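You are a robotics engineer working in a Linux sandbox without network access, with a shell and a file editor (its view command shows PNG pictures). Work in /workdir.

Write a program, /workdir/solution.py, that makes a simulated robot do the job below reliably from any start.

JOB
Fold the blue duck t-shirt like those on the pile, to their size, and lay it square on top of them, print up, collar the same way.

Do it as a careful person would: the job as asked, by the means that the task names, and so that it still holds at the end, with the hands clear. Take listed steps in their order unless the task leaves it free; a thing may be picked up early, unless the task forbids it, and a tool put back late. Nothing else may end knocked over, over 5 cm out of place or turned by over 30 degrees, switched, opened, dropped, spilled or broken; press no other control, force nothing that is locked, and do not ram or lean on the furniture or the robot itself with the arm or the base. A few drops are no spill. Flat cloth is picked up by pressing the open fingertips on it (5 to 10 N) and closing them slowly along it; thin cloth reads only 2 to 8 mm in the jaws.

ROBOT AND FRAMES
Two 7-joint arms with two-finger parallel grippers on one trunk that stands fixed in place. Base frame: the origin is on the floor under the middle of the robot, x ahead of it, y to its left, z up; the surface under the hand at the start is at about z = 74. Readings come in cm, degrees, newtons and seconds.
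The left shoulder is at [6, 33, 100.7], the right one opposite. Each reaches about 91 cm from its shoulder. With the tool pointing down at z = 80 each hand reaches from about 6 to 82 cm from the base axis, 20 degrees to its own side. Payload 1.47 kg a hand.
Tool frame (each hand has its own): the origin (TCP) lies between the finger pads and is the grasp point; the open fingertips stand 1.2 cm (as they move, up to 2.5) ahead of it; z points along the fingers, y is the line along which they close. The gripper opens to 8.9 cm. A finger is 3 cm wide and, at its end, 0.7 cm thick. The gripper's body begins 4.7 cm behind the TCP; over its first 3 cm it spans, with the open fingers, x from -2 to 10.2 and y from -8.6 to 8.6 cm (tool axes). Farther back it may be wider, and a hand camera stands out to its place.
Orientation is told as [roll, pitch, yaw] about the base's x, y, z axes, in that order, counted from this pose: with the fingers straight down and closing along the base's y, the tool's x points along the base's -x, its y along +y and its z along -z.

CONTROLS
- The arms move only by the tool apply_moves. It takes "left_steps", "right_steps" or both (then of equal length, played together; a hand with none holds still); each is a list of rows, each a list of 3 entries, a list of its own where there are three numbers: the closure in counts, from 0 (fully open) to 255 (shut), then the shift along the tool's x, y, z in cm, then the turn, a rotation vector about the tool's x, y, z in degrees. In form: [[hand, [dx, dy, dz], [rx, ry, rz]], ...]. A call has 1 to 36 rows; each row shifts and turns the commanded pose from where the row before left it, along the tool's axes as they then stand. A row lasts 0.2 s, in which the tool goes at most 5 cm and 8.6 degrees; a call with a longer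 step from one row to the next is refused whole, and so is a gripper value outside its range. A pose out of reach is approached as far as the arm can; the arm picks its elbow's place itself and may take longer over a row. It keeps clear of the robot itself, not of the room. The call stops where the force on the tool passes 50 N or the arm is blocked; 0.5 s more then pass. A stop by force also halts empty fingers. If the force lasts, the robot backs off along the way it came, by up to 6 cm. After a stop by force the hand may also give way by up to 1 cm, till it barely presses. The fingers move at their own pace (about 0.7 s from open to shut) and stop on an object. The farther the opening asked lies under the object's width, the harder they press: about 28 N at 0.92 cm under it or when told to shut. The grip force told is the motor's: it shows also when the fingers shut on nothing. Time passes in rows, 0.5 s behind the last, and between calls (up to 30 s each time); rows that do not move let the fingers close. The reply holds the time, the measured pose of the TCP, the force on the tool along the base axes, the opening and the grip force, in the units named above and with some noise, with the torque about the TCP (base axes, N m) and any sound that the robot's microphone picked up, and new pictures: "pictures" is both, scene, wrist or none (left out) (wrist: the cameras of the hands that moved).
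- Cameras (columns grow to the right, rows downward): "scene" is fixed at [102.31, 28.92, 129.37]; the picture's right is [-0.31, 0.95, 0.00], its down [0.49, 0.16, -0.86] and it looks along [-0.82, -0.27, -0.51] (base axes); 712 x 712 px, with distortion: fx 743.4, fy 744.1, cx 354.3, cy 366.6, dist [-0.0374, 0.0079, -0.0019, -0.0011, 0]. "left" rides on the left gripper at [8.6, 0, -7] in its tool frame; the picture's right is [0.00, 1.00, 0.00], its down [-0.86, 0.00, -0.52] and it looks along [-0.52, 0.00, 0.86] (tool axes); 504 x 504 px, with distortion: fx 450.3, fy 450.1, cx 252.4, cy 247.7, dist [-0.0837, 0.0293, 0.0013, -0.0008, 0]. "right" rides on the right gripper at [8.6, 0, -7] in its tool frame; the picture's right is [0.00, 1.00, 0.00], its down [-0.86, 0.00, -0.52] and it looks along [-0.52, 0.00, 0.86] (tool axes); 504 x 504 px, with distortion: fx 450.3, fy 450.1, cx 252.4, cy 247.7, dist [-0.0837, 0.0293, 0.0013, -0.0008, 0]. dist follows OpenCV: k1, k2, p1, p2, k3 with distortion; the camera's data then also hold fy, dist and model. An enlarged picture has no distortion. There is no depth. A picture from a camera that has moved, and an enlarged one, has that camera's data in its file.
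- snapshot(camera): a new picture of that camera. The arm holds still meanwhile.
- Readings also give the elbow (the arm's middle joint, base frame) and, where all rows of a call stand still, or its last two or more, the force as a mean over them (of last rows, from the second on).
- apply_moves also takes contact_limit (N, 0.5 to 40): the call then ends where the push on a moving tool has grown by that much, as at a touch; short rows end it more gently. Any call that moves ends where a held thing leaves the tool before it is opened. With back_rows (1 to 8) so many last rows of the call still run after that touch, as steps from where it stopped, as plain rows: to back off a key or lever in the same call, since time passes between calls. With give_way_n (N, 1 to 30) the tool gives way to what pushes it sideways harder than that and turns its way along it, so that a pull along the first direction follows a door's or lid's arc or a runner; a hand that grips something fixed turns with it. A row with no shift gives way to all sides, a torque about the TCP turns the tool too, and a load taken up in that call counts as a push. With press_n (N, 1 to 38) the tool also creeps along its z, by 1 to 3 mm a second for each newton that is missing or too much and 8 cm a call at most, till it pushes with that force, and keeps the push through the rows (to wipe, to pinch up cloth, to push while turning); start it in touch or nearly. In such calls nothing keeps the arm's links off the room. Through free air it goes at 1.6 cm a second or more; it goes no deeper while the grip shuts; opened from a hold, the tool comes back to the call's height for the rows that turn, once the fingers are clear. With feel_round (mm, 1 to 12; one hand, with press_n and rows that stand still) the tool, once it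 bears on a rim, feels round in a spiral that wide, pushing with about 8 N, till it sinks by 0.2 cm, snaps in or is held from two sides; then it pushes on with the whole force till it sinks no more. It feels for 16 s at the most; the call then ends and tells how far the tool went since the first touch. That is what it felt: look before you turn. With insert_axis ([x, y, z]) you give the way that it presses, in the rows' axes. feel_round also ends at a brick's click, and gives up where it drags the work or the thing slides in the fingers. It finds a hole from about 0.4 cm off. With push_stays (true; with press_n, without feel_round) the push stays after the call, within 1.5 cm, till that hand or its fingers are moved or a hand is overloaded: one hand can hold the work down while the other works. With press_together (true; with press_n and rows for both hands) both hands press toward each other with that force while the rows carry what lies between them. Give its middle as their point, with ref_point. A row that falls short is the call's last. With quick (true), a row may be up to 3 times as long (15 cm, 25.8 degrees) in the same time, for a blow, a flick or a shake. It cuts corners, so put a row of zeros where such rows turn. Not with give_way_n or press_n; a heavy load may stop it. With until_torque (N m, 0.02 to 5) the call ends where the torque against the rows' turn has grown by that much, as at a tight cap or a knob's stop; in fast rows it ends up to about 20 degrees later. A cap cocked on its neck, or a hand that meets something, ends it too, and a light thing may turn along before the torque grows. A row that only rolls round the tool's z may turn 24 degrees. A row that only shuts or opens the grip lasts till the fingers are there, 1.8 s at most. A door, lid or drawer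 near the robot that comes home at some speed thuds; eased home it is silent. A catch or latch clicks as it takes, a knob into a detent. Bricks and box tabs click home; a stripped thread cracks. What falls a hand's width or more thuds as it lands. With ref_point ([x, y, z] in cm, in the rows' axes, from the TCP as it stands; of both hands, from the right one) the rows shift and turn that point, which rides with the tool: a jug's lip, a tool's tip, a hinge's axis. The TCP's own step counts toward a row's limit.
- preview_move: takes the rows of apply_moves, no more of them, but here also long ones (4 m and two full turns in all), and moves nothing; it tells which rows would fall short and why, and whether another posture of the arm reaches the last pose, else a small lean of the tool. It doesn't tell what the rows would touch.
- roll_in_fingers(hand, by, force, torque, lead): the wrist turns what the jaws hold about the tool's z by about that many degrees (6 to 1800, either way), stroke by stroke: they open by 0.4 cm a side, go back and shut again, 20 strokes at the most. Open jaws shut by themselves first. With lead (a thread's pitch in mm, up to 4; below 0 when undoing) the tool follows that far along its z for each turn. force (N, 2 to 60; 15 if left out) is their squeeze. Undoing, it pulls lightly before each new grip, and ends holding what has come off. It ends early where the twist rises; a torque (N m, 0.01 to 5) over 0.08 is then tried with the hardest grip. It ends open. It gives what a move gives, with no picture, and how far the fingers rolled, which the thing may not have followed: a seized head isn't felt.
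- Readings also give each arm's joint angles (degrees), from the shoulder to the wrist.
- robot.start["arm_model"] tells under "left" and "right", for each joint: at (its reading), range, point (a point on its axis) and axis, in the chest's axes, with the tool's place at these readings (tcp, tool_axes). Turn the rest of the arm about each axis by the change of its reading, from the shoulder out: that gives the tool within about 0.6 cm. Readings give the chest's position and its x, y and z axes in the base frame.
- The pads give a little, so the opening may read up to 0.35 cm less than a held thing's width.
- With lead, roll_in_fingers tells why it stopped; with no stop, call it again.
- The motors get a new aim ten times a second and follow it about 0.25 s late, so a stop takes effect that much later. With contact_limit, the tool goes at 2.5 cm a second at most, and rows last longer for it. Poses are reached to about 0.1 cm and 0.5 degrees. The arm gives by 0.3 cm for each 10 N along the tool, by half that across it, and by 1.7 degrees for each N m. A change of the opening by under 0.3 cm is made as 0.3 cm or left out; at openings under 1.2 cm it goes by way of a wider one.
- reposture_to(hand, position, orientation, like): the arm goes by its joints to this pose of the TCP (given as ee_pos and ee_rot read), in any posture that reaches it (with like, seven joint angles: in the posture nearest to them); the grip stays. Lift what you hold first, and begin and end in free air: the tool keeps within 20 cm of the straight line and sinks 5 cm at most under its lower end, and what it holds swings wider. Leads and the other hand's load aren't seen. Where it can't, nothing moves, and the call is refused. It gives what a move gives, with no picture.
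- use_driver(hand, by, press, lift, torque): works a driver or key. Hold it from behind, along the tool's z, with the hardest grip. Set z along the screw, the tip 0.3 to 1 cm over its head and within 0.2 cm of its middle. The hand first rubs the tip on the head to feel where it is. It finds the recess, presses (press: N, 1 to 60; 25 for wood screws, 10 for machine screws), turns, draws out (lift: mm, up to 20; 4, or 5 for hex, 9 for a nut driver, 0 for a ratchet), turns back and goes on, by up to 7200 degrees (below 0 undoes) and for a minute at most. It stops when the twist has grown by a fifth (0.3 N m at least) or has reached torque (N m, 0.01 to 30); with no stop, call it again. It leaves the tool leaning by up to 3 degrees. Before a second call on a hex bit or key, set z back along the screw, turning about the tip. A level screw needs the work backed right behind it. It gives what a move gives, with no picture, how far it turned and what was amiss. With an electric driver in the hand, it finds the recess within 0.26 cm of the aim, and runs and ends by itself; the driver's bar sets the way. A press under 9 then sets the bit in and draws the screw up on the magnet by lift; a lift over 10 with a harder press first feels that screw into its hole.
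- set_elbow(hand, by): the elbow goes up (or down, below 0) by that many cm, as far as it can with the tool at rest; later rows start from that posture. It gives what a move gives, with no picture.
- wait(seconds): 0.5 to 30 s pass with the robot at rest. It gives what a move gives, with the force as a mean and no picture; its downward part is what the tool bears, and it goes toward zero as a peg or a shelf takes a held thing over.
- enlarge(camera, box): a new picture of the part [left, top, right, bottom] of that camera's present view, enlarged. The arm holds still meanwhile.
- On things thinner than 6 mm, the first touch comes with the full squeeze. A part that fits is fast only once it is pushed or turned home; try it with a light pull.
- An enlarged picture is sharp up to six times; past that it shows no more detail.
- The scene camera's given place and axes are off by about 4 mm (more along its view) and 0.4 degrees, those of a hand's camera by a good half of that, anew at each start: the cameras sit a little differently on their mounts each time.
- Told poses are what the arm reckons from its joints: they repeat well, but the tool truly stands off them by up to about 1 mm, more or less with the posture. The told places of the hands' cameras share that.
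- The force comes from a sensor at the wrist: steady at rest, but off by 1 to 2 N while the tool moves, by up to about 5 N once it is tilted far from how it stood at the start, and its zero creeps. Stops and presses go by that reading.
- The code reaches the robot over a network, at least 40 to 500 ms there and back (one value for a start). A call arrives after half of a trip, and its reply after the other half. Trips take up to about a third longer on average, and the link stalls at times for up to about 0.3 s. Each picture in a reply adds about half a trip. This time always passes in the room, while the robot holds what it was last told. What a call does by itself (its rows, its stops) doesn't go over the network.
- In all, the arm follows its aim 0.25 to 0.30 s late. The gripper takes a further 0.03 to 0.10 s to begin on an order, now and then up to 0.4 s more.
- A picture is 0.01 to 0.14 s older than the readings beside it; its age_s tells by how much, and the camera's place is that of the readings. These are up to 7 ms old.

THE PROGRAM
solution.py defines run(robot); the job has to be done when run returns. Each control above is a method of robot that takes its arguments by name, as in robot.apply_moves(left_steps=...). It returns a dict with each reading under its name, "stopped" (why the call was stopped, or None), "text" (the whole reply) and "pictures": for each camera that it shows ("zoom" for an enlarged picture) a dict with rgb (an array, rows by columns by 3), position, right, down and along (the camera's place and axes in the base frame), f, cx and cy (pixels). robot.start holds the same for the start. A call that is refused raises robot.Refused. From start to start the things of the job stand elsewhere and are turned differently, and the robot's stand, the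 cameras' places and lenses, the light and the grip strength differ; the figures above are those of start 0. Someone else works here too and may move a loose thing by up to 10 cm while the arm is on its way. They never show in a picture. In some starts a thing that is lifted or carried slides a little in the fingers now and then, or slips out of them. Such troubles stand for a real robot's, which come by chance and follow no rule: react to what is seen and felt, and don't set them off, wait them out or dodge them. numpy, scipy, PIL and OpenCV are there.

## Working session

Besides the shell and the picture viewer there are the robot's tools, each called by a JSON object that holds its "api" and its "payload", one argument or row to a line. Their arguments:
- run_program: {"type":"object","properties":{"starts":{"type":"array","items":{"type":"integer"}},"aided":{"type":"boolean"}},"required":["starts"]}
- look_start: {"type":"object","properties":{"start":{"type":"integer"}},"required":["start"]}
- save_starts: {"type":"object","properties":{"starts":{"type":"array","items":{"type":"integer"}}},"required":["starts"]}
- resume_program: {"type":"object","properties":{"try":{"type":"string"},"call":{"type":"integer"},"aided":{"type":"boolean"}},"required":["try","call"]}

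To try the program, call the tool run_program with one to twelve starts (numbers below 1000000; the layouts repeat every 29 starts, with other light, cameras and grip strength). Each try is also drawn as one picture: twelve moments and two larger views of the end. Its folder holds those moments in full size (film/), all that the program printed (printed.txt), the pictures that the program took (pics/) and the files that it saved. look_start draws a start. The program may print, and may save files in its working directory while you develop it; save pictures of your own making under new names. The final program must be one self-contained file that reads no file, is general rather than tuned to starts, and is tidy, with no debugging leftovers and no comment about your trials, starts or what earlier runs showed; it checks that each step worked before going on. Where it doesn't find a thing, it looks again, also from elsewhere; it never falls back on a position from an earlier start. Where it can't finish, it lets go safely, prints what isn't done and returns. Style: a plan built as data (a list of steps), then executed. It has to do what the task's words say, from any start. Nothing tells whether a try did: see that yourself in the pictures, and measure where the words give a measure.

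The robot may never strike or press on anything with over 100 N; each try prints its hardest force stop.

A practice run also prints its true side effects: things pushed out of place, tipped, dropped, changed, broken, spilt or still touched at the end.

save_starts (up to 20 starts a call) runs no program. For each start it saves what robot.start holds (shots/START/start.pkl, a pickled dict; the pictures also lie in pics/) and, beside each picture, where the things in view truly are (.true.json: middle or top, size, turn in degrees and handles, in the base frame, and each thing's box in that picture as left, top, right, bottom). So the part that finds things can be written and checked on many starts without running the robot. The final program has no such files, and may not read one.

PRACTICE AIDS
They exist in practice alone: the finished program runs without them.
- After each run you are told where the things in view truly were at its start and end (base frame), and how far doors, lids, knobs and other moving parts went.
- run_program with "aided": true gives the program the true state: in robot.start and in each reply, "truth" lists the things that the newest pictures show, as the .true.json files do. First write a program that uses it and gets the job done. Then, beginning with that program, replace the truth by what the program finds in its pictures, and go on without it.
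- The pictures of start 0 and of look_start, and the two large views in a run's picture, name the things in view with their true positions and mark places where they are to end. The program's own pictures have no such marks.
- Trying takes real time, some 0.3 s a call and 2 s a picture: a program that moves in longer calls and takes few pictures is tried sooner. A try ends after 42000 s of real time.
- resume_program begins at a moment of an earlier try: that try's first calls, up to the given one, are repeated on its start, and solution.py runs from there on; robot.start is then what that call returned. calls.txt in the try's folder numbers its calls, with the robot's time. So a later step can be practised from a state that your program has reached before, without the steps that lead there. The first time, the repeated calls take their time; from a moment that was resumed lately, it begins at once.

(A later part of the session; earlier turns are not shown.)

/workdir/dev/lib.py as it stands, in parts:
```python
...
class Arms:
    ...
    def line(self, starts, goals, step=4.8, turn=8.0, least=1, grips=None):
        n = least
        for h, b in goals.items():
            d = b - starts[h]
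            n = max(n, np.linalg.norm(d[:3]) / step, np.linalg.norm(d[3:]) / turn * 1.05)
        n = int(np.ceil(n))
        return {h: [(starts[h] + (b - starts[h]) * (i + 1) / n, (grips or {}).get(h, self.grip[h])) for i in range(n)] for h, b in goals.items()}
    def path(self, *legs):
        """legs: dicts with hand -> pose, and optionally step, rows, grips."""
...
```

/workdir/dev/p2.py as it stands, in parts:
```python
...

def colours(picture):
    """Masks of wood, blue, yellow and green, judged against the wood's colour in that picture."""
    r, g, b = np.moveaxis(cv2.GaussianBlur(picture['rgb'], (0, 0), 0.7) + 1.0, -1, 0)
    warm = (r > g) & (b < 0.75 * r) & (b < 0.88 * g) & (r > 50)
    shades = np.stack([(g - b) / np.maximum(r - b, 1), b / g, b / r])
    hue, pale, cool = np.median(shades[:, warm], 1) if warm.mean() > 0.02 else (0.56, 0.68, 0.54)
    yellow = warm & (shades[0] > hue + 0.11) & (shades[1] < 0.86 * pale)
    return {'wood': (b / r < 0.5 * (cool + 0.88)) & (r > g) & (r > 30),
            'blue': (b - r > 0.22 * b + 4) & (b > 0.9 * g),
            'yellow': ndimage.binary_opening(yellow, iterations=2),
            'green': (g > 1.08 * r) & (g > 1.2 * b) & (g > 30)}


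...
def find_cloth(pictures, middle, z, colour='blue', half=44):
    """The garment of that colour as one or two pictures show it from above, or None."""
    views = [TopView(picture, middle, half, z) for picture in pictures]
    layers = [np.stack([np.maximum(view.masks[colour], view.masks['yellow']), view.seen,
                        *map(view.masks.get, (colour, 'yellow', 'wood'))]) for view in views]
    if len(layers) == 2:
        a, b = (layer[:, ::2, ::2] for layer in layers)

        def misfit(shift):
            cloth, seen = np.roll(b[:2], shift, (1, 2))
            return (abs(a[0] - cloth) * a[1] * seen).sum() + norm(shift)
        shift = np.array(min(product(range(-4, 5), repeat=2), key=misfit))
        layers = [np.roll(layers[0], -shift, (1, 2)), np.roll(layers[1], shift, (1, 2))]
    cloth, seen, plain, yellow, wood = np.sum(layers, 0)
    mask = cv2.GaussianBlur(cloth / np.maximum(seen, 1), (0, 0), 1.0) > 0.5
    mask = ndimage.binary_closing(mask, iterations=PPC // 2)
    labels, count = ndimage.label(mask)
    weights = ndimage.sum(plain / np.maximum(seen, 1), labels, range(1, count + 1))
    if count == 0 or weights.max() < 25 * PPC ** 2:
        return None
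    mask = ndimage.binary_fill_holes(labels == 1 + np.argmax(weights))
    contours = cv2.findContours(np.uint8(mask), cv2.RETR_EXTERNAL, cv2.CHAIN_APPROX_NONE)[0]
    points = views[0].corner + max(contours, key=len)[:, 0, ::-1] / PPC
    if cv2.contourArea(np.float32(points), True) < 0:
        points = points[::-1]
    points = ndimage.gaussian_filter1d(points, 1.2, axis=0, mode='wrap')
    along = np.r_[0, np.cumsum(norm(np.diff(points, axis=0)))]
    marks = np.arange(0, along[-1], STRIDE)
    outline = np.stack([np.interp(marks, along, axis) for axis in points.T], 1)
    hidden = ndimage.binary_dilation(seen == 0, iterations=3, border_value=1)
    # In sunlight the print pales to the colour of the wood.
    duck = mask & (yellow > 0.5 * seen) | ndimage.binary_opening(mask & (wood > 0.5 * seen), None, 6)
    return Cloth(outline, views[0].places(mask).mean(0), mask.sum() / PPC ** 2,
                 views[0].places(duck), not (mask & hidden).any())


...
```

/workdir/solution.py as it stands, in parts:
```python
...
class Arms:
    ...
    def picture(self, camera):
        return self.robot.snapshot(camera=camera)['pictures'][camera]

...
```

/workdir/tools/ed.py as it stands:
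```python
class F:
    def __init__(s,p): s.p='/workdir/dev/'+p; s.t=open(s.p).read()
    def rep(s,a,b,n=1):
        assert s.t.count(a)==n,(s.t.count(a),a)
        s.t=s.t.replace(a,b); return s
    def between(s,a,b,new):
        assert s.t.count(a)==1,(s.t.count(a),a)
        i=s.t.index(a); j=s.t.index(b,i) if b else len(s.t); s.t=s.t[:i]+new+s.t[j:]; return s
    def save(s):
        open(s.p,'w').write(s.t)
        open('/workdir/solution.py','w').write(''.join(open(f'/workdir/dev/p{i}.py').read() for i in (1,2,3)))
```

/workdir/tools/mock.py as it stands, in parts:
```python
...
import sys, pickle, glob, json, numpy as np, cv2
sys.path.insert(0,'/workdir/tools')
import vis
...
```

View /workdir/runs/020_start84/film.png

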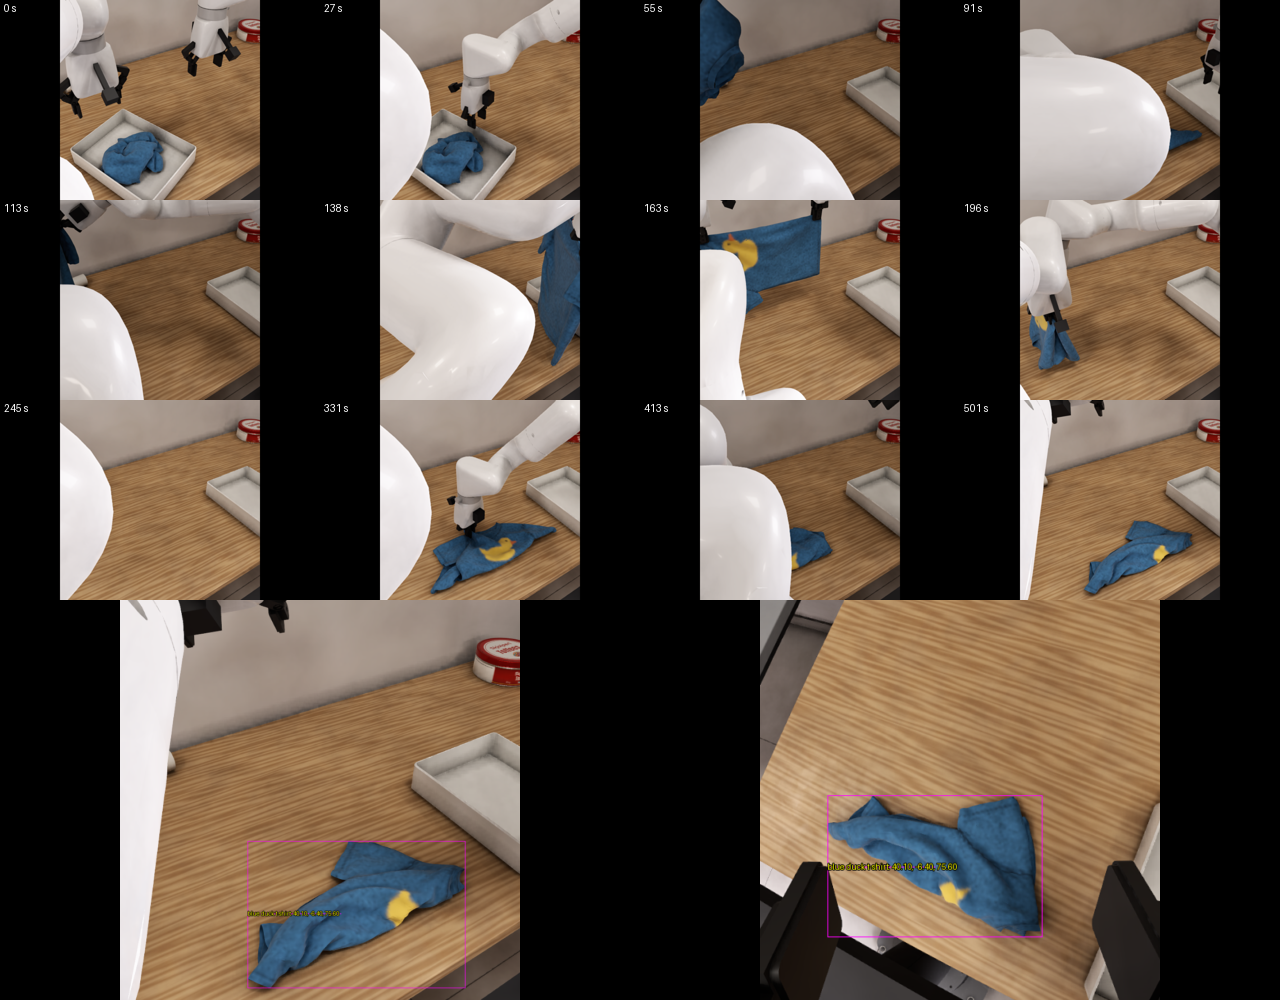

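View /workdir/runs/020_start65/film.png

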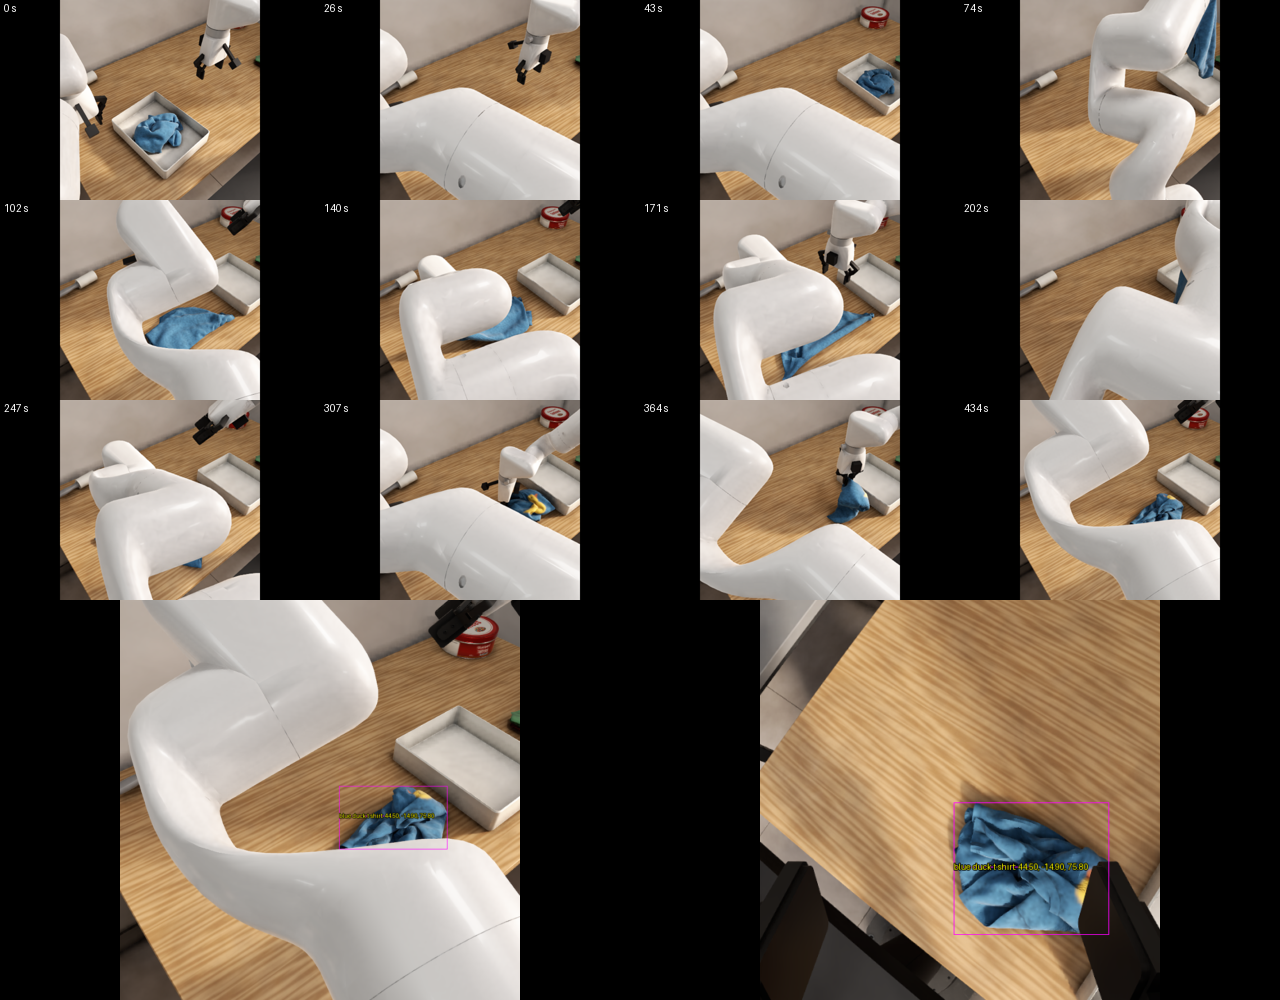

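View /workdir/runs/020_start76/film.png

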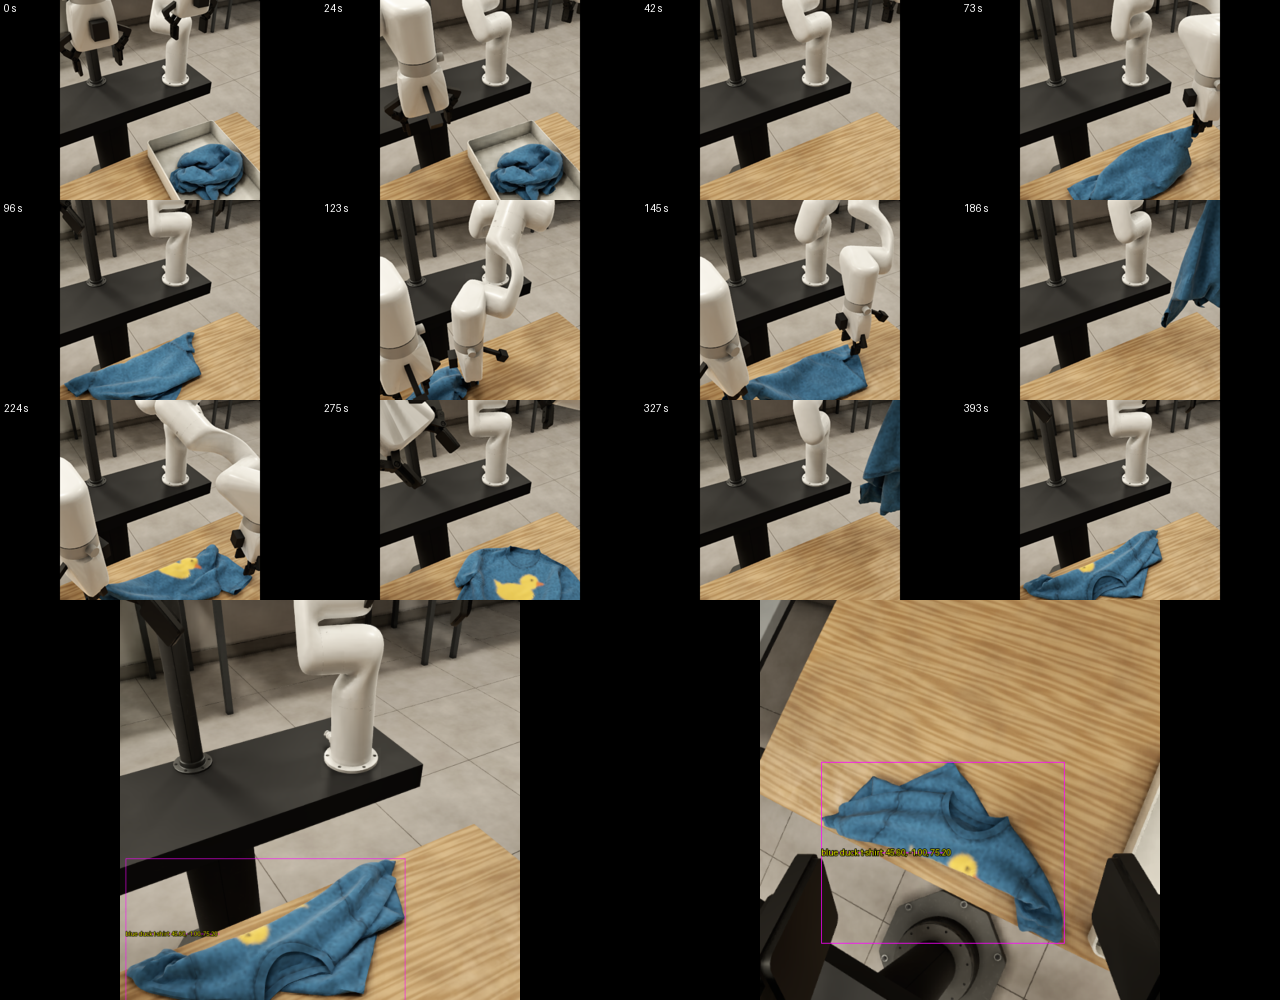

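```bash
cd /workdir; ls shots | tr '\n' ' '; echo; ls -lt tmp/*.png | head -30; ls runs/008_start1/pics | head; grep -n "" runs/020_start65/log.txt | sed -n '/t 269.9/,$p' | grep -v settle | cut -c1-200 | head -70
```

```text
0 1 10 11 12 13 14 15 16 17 18 19 2 20 21 22 23 24 25 26 27 28 3 4 5 6 7 8 9 
-rw-r--r-- 1 agent agent 3330780 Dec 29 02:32 tmp/st.png
-rw-r--r-- 1 agent agent 1232897 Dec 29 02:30 tmp/ov.png
-rw-r--r-- 1 agent agent 2707978 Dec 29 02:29 tmp/a.png
-rw-r--r-- 1 agent agent  547082 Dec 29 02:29 tmp/b.png
-rw-r--r-- 1 agent agent 3060909 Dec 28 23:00 tmp/strip_sheet.png
-rw-r--r-- 1 agent agent 2817825 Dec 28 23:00 tmp/flat_sheet.png
-rw-r--r-- 1 agent agent 1481183 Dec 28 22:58 tmp/stack_sheet.png
-rw-r--r-- 1 agent agent 2617951 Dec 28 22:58 tmp/diag_sheet.png
-rw-r--r-- 1 agent agent  937158 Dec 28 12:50 tmp/s1.png
-rw-r--r-- 1 agent agent 3157056 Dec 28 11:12 tmp/s2.png
024_left.png
026_zoom.png
139:STEP shake the shirt out t 269.9 real 6158
142:   t=273.3 real=6167  L [52.0 20.8 120.0] Fz-1 o=8.87 j[ 10 -26  -2 120  24  50 -17] R [52.0 -9.3 120.0] Fz0 o=8.84 j[ 28 -20  -4 117  19  43 -13]
143:look [58.1, 5.7] area 366 duck 72 True
144:grab right [66.2, 0.4] -152.6
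147:   t=282.1 real=6282  L [36.0 42.0 112.4] Fz-1 o=8.87 j[-16 -31   0 119   0  91   0] R [66.3 0.7 77.2] Fz7 o=1.09 j[29 58  0 61  0 60  1]
148:   t=285.3 real=6370  L [36.2 58.8 116.5] Fz-1 o=8.87 j[-25 -13 -13  97  -3  96   3] R [43.9 25.3 128.6] Fz-0 o=1.0 j[50 18 10 62 -5 54 32]
149:   t=288.3 real=6458  L [43.9 29.5 120.0] Fz-1 o=8.87 j[ -6 -40  -2 127  27  65 -19] R [48.1 -19.1 90.5] Fz-0 o=1.0 j[ 24  -1  -6 128   0  52 -10]
150:tip left [49.0, -8.1] [0.0, -1.0]
151:   t=292.4 real=6525  L [43.9 34.5 122.5] Fz-1 o=4.96 j[ -9 -11   5  85   1 106  -9] R [48.1 -24.2 98.5] Fz-0 o=5.0 j[ 21  -8  -8 123  -1  66 -15]
154:   t=298.3 real=6543  L [42.0 1.7 120.0] Fz-1 o=8.87 j[ 37 -29   0 126  17  41 -12] R [43.6 -28.0 120.0] Fz0 o=8.87 j[ -5 -41   0 128  26  64 -18]
155:look [45.8, -18.8] area 330 duck 9 True
156:grab right [53.3, -12.2] -139.8
159:   t=307.0 real=6688  L [36.0 42.0 112.5] Fz-1 o=8.87 j[-16 -31  -1 119   0  91   0] R [53.3 -12.2 76.7] Fz2 o=0.59 j[ 21  26   3 118  -3  36 -14]
160:   t=311.2 real=6875  L [36.0 58.8 116.4] Fz-1 o=8.87 j[-25 -13 -13  98  -3  95   3] R [44.1 25.5 128.5] Fz-0 o=0.56 j[44 19 18 62 -9 54 21]
161:   t=314.2 real=6980  L [43.9 29.4 120.0] Fz-1 o=8.87 j[ -6 -40  -2 127  28  65 -18] R [48.0 -19.0 90.5] Fz-0 o=0.56 j[ 17   0   2 128   0  52 -22]
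162:tip left [46.9, -6.4] [0.2, -1.0]
163:   t=318.1 real=7061  L [43.8 34.3 122.3] Fz-1 o=4.96 j[ -9 -11   6  86   1 106  -8] R [48.0 -24.1 98.4] Fz-0 o=5.0 j[ 14  -8  -2 123   0  66 -28]
166:   t=324.7 real=7081  L [42.0 1.8 120.1] Fz-1 o=8.87 j[ 37 -29   0 126  17  41 -12] R [43.7 -28.1 120.0] Fz0 o=8.87 j[ -5 -41   0 128  26  64 -18]
167:look [47.1, -17.5] area 206 duck 0 True
168:grab right [52.7, -22.6] -224.9
171:   t=333.3 real=7217  L [36.0 42.0 112.5] Fz-0 o=8.87 j[-16 -31   0 119   0  91   0] R [52.9 -22.7 77.2] Fz10 o=1.16 j[  8  20   4 127  -3  33  59]
172:   t=336.9 real=7364  L [36.0 58.8 116.4] Fz-0 o=8.87 j[-26 -13 -13  98  -3  95   3] R [43.8 25.3 128.6] Fz-0 o=1.04 j[ 39  19  26  62 -12  55 108]
173:   t=340.0 real=7514  L [43.9 29.4 119.9] Fz-0 o=8.87 j[ -6 -40  -1 127  28  65 -19] R [48.0 -19.2 90.5] Fz-1 o=0.95 j[ 10  -1   8 129   0  52  63]
174:tip left [50.5, -7.6] [-0.2, -1.0]
175:   t=343.9 real=7607  L [43.9 34.4 122.3] Fz-1 o=4.96 j[ -9 -11   6  86   1 106  -8] R [47.9 -24.3 98.4] Fz-0 o=4.96 j[  7  -8   5 123   1  65  56]
178:   t=349.6 real=7634  L [42.0 1.7 120.0] Fz-1 o=8.87 j[ 36 -29   1 126  16  41 -12] R [43.7 -27.9 120.0] Fz0 o=8.87 j[ -5 -41   0 128  26  64 -18]
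179:look [46.1, -15.0] area 211 duck 2 True
180:grab right [51.6, -18.1] -206.3
183:   t=357.6 real=7785  L [36.0 42.0 112.5] Fz-0 o=8.87 j[-16 -31   0 120   0  91   0] R [52.0 -18.0 77.3] Fz10 o=1.33 j[ 13  21   4 126  -3  32  46]
184:   t=361.0 real=7935  L [36.0 58.8 116.4] Fz-1 o=8.87 j[-25 -13 -12  98  -3  96   3] R [44.1 25.3 128.6] Fz-0 o=1.16 j[ 41  19  23  62 -12  54  89]
185:   t=364.0 real=8064  L [43.9 29.4 119.9] Fz-1 o=8.87 j[ -6 -40  -1 127  27  65 -19] R [48.0 -19.1 90.5] Fz-1 o=1.04 j[ 12  -1   6 129   0  52  44]
186:tip left [46.4, -8.5] [-0.3, -1.0]
187:   t=367.8 real=8136  L [43.9 34.4 122.4] Fz-1 o=4.96 j[ -9 -11   6  86   1 106  -8] R [48.0 -24.3 98.4] Fz-0 o=4.96 j[  9  -8   2 123   0  65  38]
190:   t=372.6 real=8154  L [42.0 1.8 119.9] Fz-1 o=8.87 j[ 37 -29   0 126  17  40 -12] R [43.7 -28.0 119.9] Fz0 o=8.84 j[ -5 -41   0 128  26  64 -18]
191:look [45.3, -17.1] area 231 duck 23 True
192:grab right [52.6, -17.3] -186.8
195:   t=380.4 real=8269  L [36.0 42.0 112.4] Fz-1 o=8.87 j[-16 -30   0 119   0  91   0] R [52.8 -17.2 77.0] Fz6 o=1.16 j[ 15  23   4 123  -3  34  27]
196:   t=383.8 real=8389  L [36.0 58.7 116.4] Fz-1 o=8.87 j[-25 -13 -12  98  -3  95   3] R [44.0 25.3 128.6] Fz-0 o=1.09 j[ 42  20  22  61 -11  55  69]
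197:   t=386.9 real=8518  L [43.8 29.3 120.0] Fz-0 o=8.87 j[ -6 -40  -2 127  28  65 -19] R [48.1 -19.2 90.5] Fz-1 o=1.09 j[ 13  -1   5 129   0  52  24]
198:tip left [42.1, -10.7] [0.4, -0.9]
199:   t=390.6 real=8604  L [43.8 34.4 122.4] Fz-1 o=4.96 j[ -9 -12   6  86   1 106  -9] R [48.0 -24.2 98.4] Fz-0 o=4.96 j[ 10  -8   2 123   0  65  19]
202:   t=395.6 real=8621  L [42.0 1.8 120.0] Fz-1 o=8.87 j[ 36 -29   1 126  17  40 -12] R [43.7 -28.0 120.0] Fz0 o=8.87 j[ -5 -41   0 128  26  64 -18]
203:look [44.3, -17.2] area 237 duck 21 True
204:grab right [51.0, -19.1] -195.4
207:   t=405.0 real=8781  L [36.0 42.0 112.5] Fz-1 o=8.87 j[-16 -30   0 119   0  91   0] R [51.2 -19.0 77.1] Fz7 o=1.04 j[ 13  20   4 128  -2  32  35]
208:   t=408.4 real=9017  L [36.0 58.7 116.5] Fz-1 o=8.87 j[-25 -14 -13  98  -3  95   3] R [43.9 25.4 128.6] Fz-0 o=1.0 j[ 40  20  24  62 -12  54  78]
209:   t=411.4 real=9177  L [43.8 29.4 120.0] Fz-0 o=8.87 j[ -6 -40  -1 128  28  65 -19] R [48.0 -19.2 90.5] Fz-0 o=0.95 j[ 12  -1   7 129   0  52  33]
210:tip left [47.9, 0.8] [-0.2, -1.0]
211:   t=413.7 real=9298  L [47.5 -1.6 81.2] Fz-0 o=5.47 j[  1  33  44 110 -30  49 141] R [48.0 -19.2 90.5] Fz-1 o=0.95 j[ 12  -1   7 129   0  52  33]
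212:   t=416.5 real=9465  L [47.5 -2.0 77.2] Fz11 o=0.77 j[  3  38  41 110 -34  45 143] R [48.0 -19.2 90.5] Fz-1 o=0.95 j[ 12  -1   7 129   0  52  33]
213:span 22.3
214:   t=417.9 real=9537  L [47.5 -2.0 77.2] Fz11 o=0.77 j[  3  38  41 110 -34  44 143] R [48.0 -19.2 90.5] Fz-0 o=4.96 j[ 12  -1   7 129   0  52  33]
215:SETBACK the shirt did not open out
216:   t=420.3 real=9626  L [47.5 -2.0 77.2] Fz11 o=0.77 j[  3  38  41 110 -34  44 143] R [48.0 -24.0 98.4] Fz-0 o=4.96 j[  9  -8   3 123   0  65  27]
218:   t=425.3 real=9758  L [47.7 -2.2 77.4] Fz-0 o=5.03 j[  4  38  40 109 -34  46 143] R [36.0 -42.0 112.4] Fz-0 o=4.96 j[-16 -30  -1 119   0  91   0]
219:   t=427.7 real=9791  L [40.4 9.1 98.4] Fz-1 o=5.03 j[-21 -17  51 125  14  67 104] R [35.9 -47.0 114.9] Fz-0 o=4.96 j[-17 -26  -6 112  -2  94  -6]
222:   t=433.8 real=9816  L [42.0 18.7 124.0] Fz-1 o=8.87 j[ 13 -41   0 124  20  61 -13] R [42.0 -11.3 124.0] Fz0 o=8.87 j[ 21 -37   2 122  21  55 -14]
223:look [43.6, -12.6] area 370 duck 5 True
224:neck 14.1 [37.1, -3.7] -227.9
```

{"api": "save_starts", "payload": {
  "starts": [63,65,84,41,82]
}}

```text
shots/63: start.pkl, pics/000_scene.true.json, pics/000_right.true.json, pics/000_left.true.json
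shots/65: start.pkl, pics/000_scene.true.json, pics/000_right.true.json, pics/000_left.true.json
shots/84: start.pkl, pics/000_scene.true.json, pics/000_right.true.json, pics/000_left.true.json
shots/41: start.pkl, pics/000_scene.true.json, pics/000_right.true.json, pics/000_left.true.json
shots/82: start.pkl, pics/000_scene.true.json, pics/000_right.true.json, pics/000_left.true.json
```

```bash
cd /workdir; grep -n -B6 -A3 "SETBACK" runs/020_start74/log.txt | cut -c1-200; grep -h "^pile" runs/020_start74/log.txt; cat > tmp/h1.py <<'E'
import glob,cv2,numpy as np
from scipy import ndimage
W=900;H=700
plot=np.full((H,W*2,3),255,np.uint8)
def add(rgb,col,mask=None,n=1500):
    r,g,b=np.moveaxis(cv2.GaussianBlur(rgb,(0,0),1.2)+1.0,-1,0)
    warm=(r>g)&(b<0.8*r)&(b<0.92*g)&(r>50)
    warm=ndimage.binary_erosion(warm,iterations=4)
    if mask is not None: warm&=mask
    if warm.sum()<10: return
    hue=(g-b)/np.maximum(r-b,1)
    idx=np.random.choice(warm.sum(),min(n,warm.sum()),replace=False)
    for G,h,p in zip(g[warm][idx],hue[warm][idx],(b/g)[warm][idx]):
        cv2.circle(plot,(int(G/256*W),int((1.0-h)/0.7*H)),1,col,-1)
        cv2.circle(plot,(W+int((p-0.2)/0.75*W),int((1.0-h)/0.7*H)),1,col,-1)
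for f in sorted(glob.glob('shots/*/pics/000_left.png')+glob.glob('shots/*/pics/000_right.png')):
    add(cv2.imread(f)[:,:,::-1].copy(),(40,90,140),n=600)
ov=cv2.imread('tmp/ov.png')[:504,:504,::-1].copy()
m=np.zeros((504,504),np.uint8); cv2.fillPoly(m,[np.array([(245,195),(285,200),(325,235),(322,290),(290,318),(235,308),(268,255)])],1)
add(ov,(0,0,255),m>0); add(ov,(0,160,0),m==0)
im=cv2.imread('runs/020_start63/film.png')[600:,760:1160,::-1].copy()
m=np.zeros((400,400),np.uint8); cv2.fillPoly(m,[np.array([(138,135),(165,135),(188,160),(178,198),(140,198),(148,165)])],1)
add(im,(255,0,255),m>0); add(im,(255,160,0),m==0)
im=cv2.imread('runs/020_start63/film.png')[600:,120:520,::-1].copy()
m=np.zeros((400,400),np.uint8); cv2.fillPoly(m,[np.array([(285,320),(315,300),(325,340),(362,345),(355,372),(290,365)])],1)
add(im,(160,0,160),m>0); add(im,(255,0,0),m==0)
for h in np.arange(0.3,1.01,0.1):
    y=int((1-h)/0.7*H); cv2.line(plot,(0,y),(2*W,y),(200,200,200),1); cv2.putText(plot,f'{h:.1f}',(2,y+12),0,0.45,(0,0,0))
for g in range(50,256,25): cv2.putText(plot,str(g),(int(g/256*W),H-5),0,0.45,(0,0,0))
for p in np.arange(.3,.95,.1): cv2.putText(plot,f'{p:.1f}',(W+int((p-0.2)/0.75*W),H-5),0,0.45,(0,0,0))
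cv2.imwrite('tmp/h1.png',plot)
E
python tmp/h1.py
```

```text
113-box [58.2, 6.3] 85.9 22.5 17.2 bulge 0.9 fill 1.0 duck [-3.2, -1.0]
114-STEP lay it on the pile t 229.0 real 4715
115-  settle t=231.8 real=4723  L [36.0 42.0 112.4] Fz-0 o=8.88 j[-16 -31  -1 120   0  91   0] R [52.2 -8.4 114.1] Fz0 o=8.88 j[ 35 -20 -10 127  24  31 -20]
116-  settle t=235.3 real=4736  L [36.0 42.0 112.4] Fz-0 o=8.88 j[-16 -31  -1 120   0  91   0] R [34.1 -73.6 128.0] Fz0 o=8.88 j[-53 -23   0 108  -8  51   5]
117-  settle t=238.0 real=4745  L [36.0 42.0 112.4] Fz-0 o=8.88 j[-16 -31  -1 120   0  91   0] R [39.1 -72.5 110.0] Fz0 o=8.88 j[-62 -21  14 135 -34  22  30]
118-  settle t=241.5 real=4759  L [36.0 42.0 112.4] Fz-0 o=8.88 j[-16 -31  -1 120   0  91   0] R [27.2 -96.4 110.1] Fz0 o=8.88 j[-80  26   0  69  28  70 -14]
119:SETBACK the pile is not in view
120-   t=244.2 real=4769  L [36.0 42.0 112.4] Fz-0 o=5.0 j[-16 -31  -1 120   0  91   0] R [27.1 -96.4 110.0] Fz-0 o=5.0 j[-80  26   0  69  28  70 -14]
121-   t=246.4 real=4776  L [36.0 47.0 114.8] Fz-0 o=5.0 j[-17 -26  -6 112  -2  94  -6] R [23.1 -89.8 112.5] Fz-0 o=5.0 j[-70  21  -6  65   3  88  -3]
122-  settle t=248.8 real=4785  L [52.2 21.0 124.0] Fz-0 o=5.0 j[  2 -24   4 112  24  58 -16] R [23.2 -89.8 112.4] Fz-0 o=5.0 j[-70  22  -5  64   3  88  -3]
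pile 77.7 [39.1, -88.6] 1.8 21.2 17.5 0.2 1.0
pile 77.7 [39.1, -88.6] 1.9 21.1 17.4 0.2 1.0
```

View /workdir/tmp/h1.png

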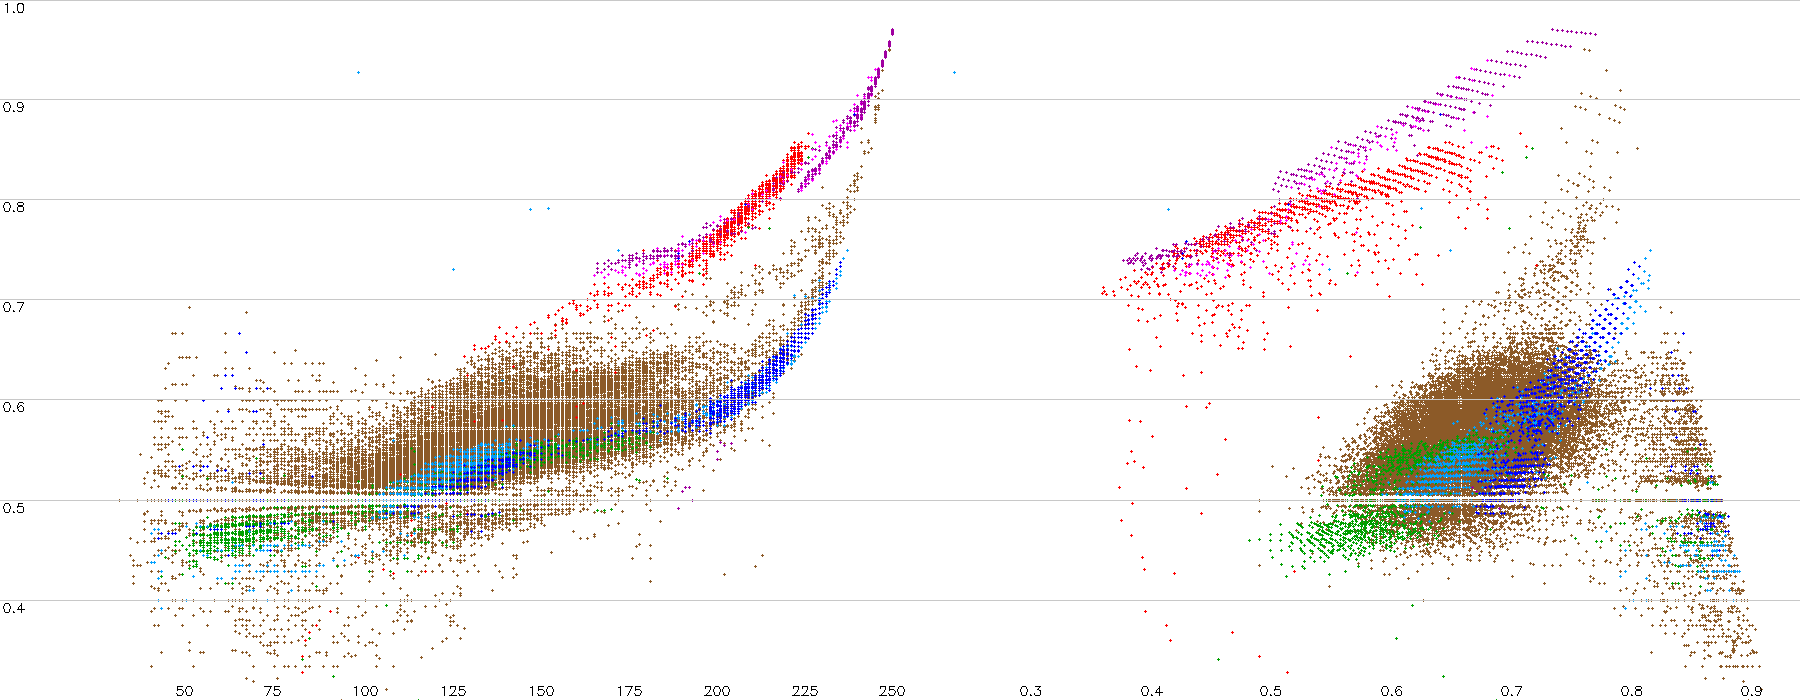

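```bash
cd /workdir; cat > tmp/e.py <<'E'
import sys; sys.path.insert(0,'/workdir/tools')
from ed import F
f=F('p2.py')
f.between('''def colours(picture):''','''            'blue':''','''def colours(picture):
    """Masks of the colours that matter, judged against the wood's colour in that picture."""
    r, g, b = np.moveaxis(cv2.GaussianBlur(picture['rgb'], (0, 0), 0.7) + 1.0, -1, 0)
    # Bright light makes wood and print both paler and more yellow; the gold stays about the same.
    gold = (g - b) / np.maximum(r - b, 1) - 0.8 * b / g
    brown = (r > g) & (b < 0.75 * r) & (b < 0.88 * g) & (r > 50)
    usual, cool = np.median([gold[brown], (b / r)[brown]], 1) if brown.mean() > 0.02 else (0, 0.54)
    yellow = (gold > usual + 0.21) & (r > 0.98 * g) & (b < 0.74 * g) & (r > 50)
    return {'wood': (b / r < 0.5 * (cool + 0.88)) & (r > g) & (r > 30),
            'warm': r > b + 12,
''')
f.rep("(colour, 'yellow', 'wood')","(colour, 'yellow', 'warm')").rep("plain, yellow, wood = np.sum","plain, yellow, warm = np.sum")
f.rep("""    # In sunlight the print pales to the colour of the wood.
    duck = mask & (yellow > 0.5 * seen) | ndimage.binary_opening(mask & (wood > 0.5 * seen), None, 6)
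""","""    bleached = ndimage.binary_opening(mask & (warm > 0.5 * seen) & (plain < 0.5), iterations=6)
    duck = mask & (yellow > 0.5 * seen) | bleached
""")
f.save()
E
python tmp/e.py; cat > tmp/h2.py <<'E'
import sys,glob,cv2,numpy as np; sys.path[:0]=['/workdir/tools','/workdir']
import solution as S, sheet
def show(rgb):
    m=S.colours({'rgb':rgb}); o=np.zeros_like(rgb); o[m['warm']]=(50,30,20); o[m['wood']]=(110,75,40); o[m['blue']]=(0,0,255); o[m['green']]=(0,255,0); o[m['yellow']]=(255,255,0)
    return [cv2.resize(x[:,:,::-1],(330,330)) for x in (rgb,o)], m
ims=[]
ov=cv2.imread('tmp/ov.png')[:504,:,::-1]
for k in (0,1): ims+=show(ov[:,504*k:504*k+504].copy())[0]
im=cv2.imread('runs/020_start63/film.png')[600:,:,::-1]
ims+=show(im[:,760:1160].copy())[0]+show(im[:,120:520].copy())[0]
for s in (84,76,65): ims+=show(cv2.imread(f'runs/020_start{s}/film.png')[600:,760:1160,::-1].copy())[0]
bad=[]
for f in sorted(glob.glob('shots/*/pics/000_left.png')+glob.glob('shots/*/pics/000_right.png')):
    o,m=show(cv2.imread(f)[:,:,::-1].copy())
    if m['yellow'].sum()>30: bad.append((int(m['yellow'].sum()),f,o))
bad.sort(key=lambda x:-x[0]); print([(a,b) for a,b,_ in bad])
for b in bad[:5]: ims+=b[2]
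while len(ims)%6: ims.append(ims[0]*0)
cv2.imwrite('tmp/h1.png',np.vstack([np.hstack(ims[i:i+6]) for i in range(0,len(ims),6)]))
E
python tmp/h2.py
```

```text
[]
```

View /workdir/tmp/h1.png

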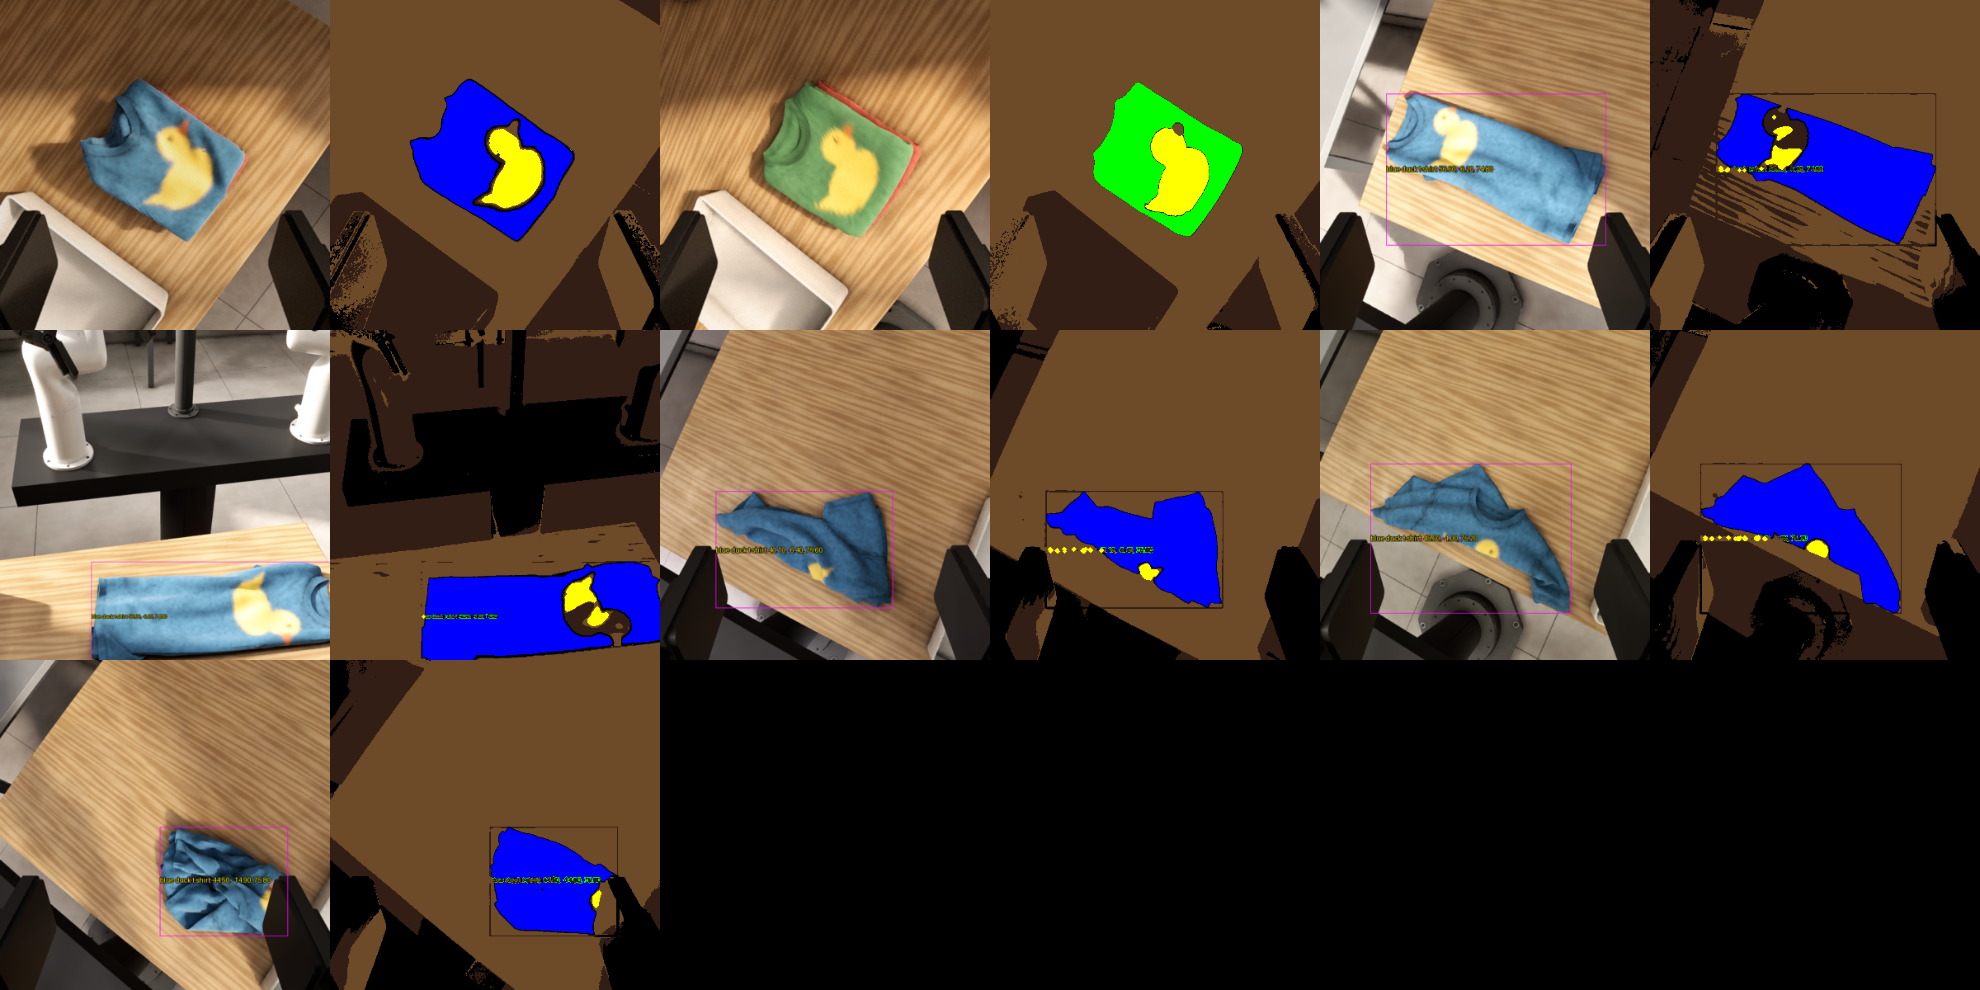

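```bash
cd /workdir; python - <<'E'
import sys; sys.path.insert(0,'/workdir/tools')
from ed import F
F('p2.py').rep("(b < 0.74 * g)","(b < 0.88 * g)").save()
E
sed -i 's/for s in (84,76,65)/for s in ()/' tmp/h2.py; python tmp/h2.py
```

```text
[(13724, 'shots/63/pics/000_left.png'), (5952, 'shots/63/pics/000_right.png'), (2301, 'shots/5/pics/000_left.png')]
```

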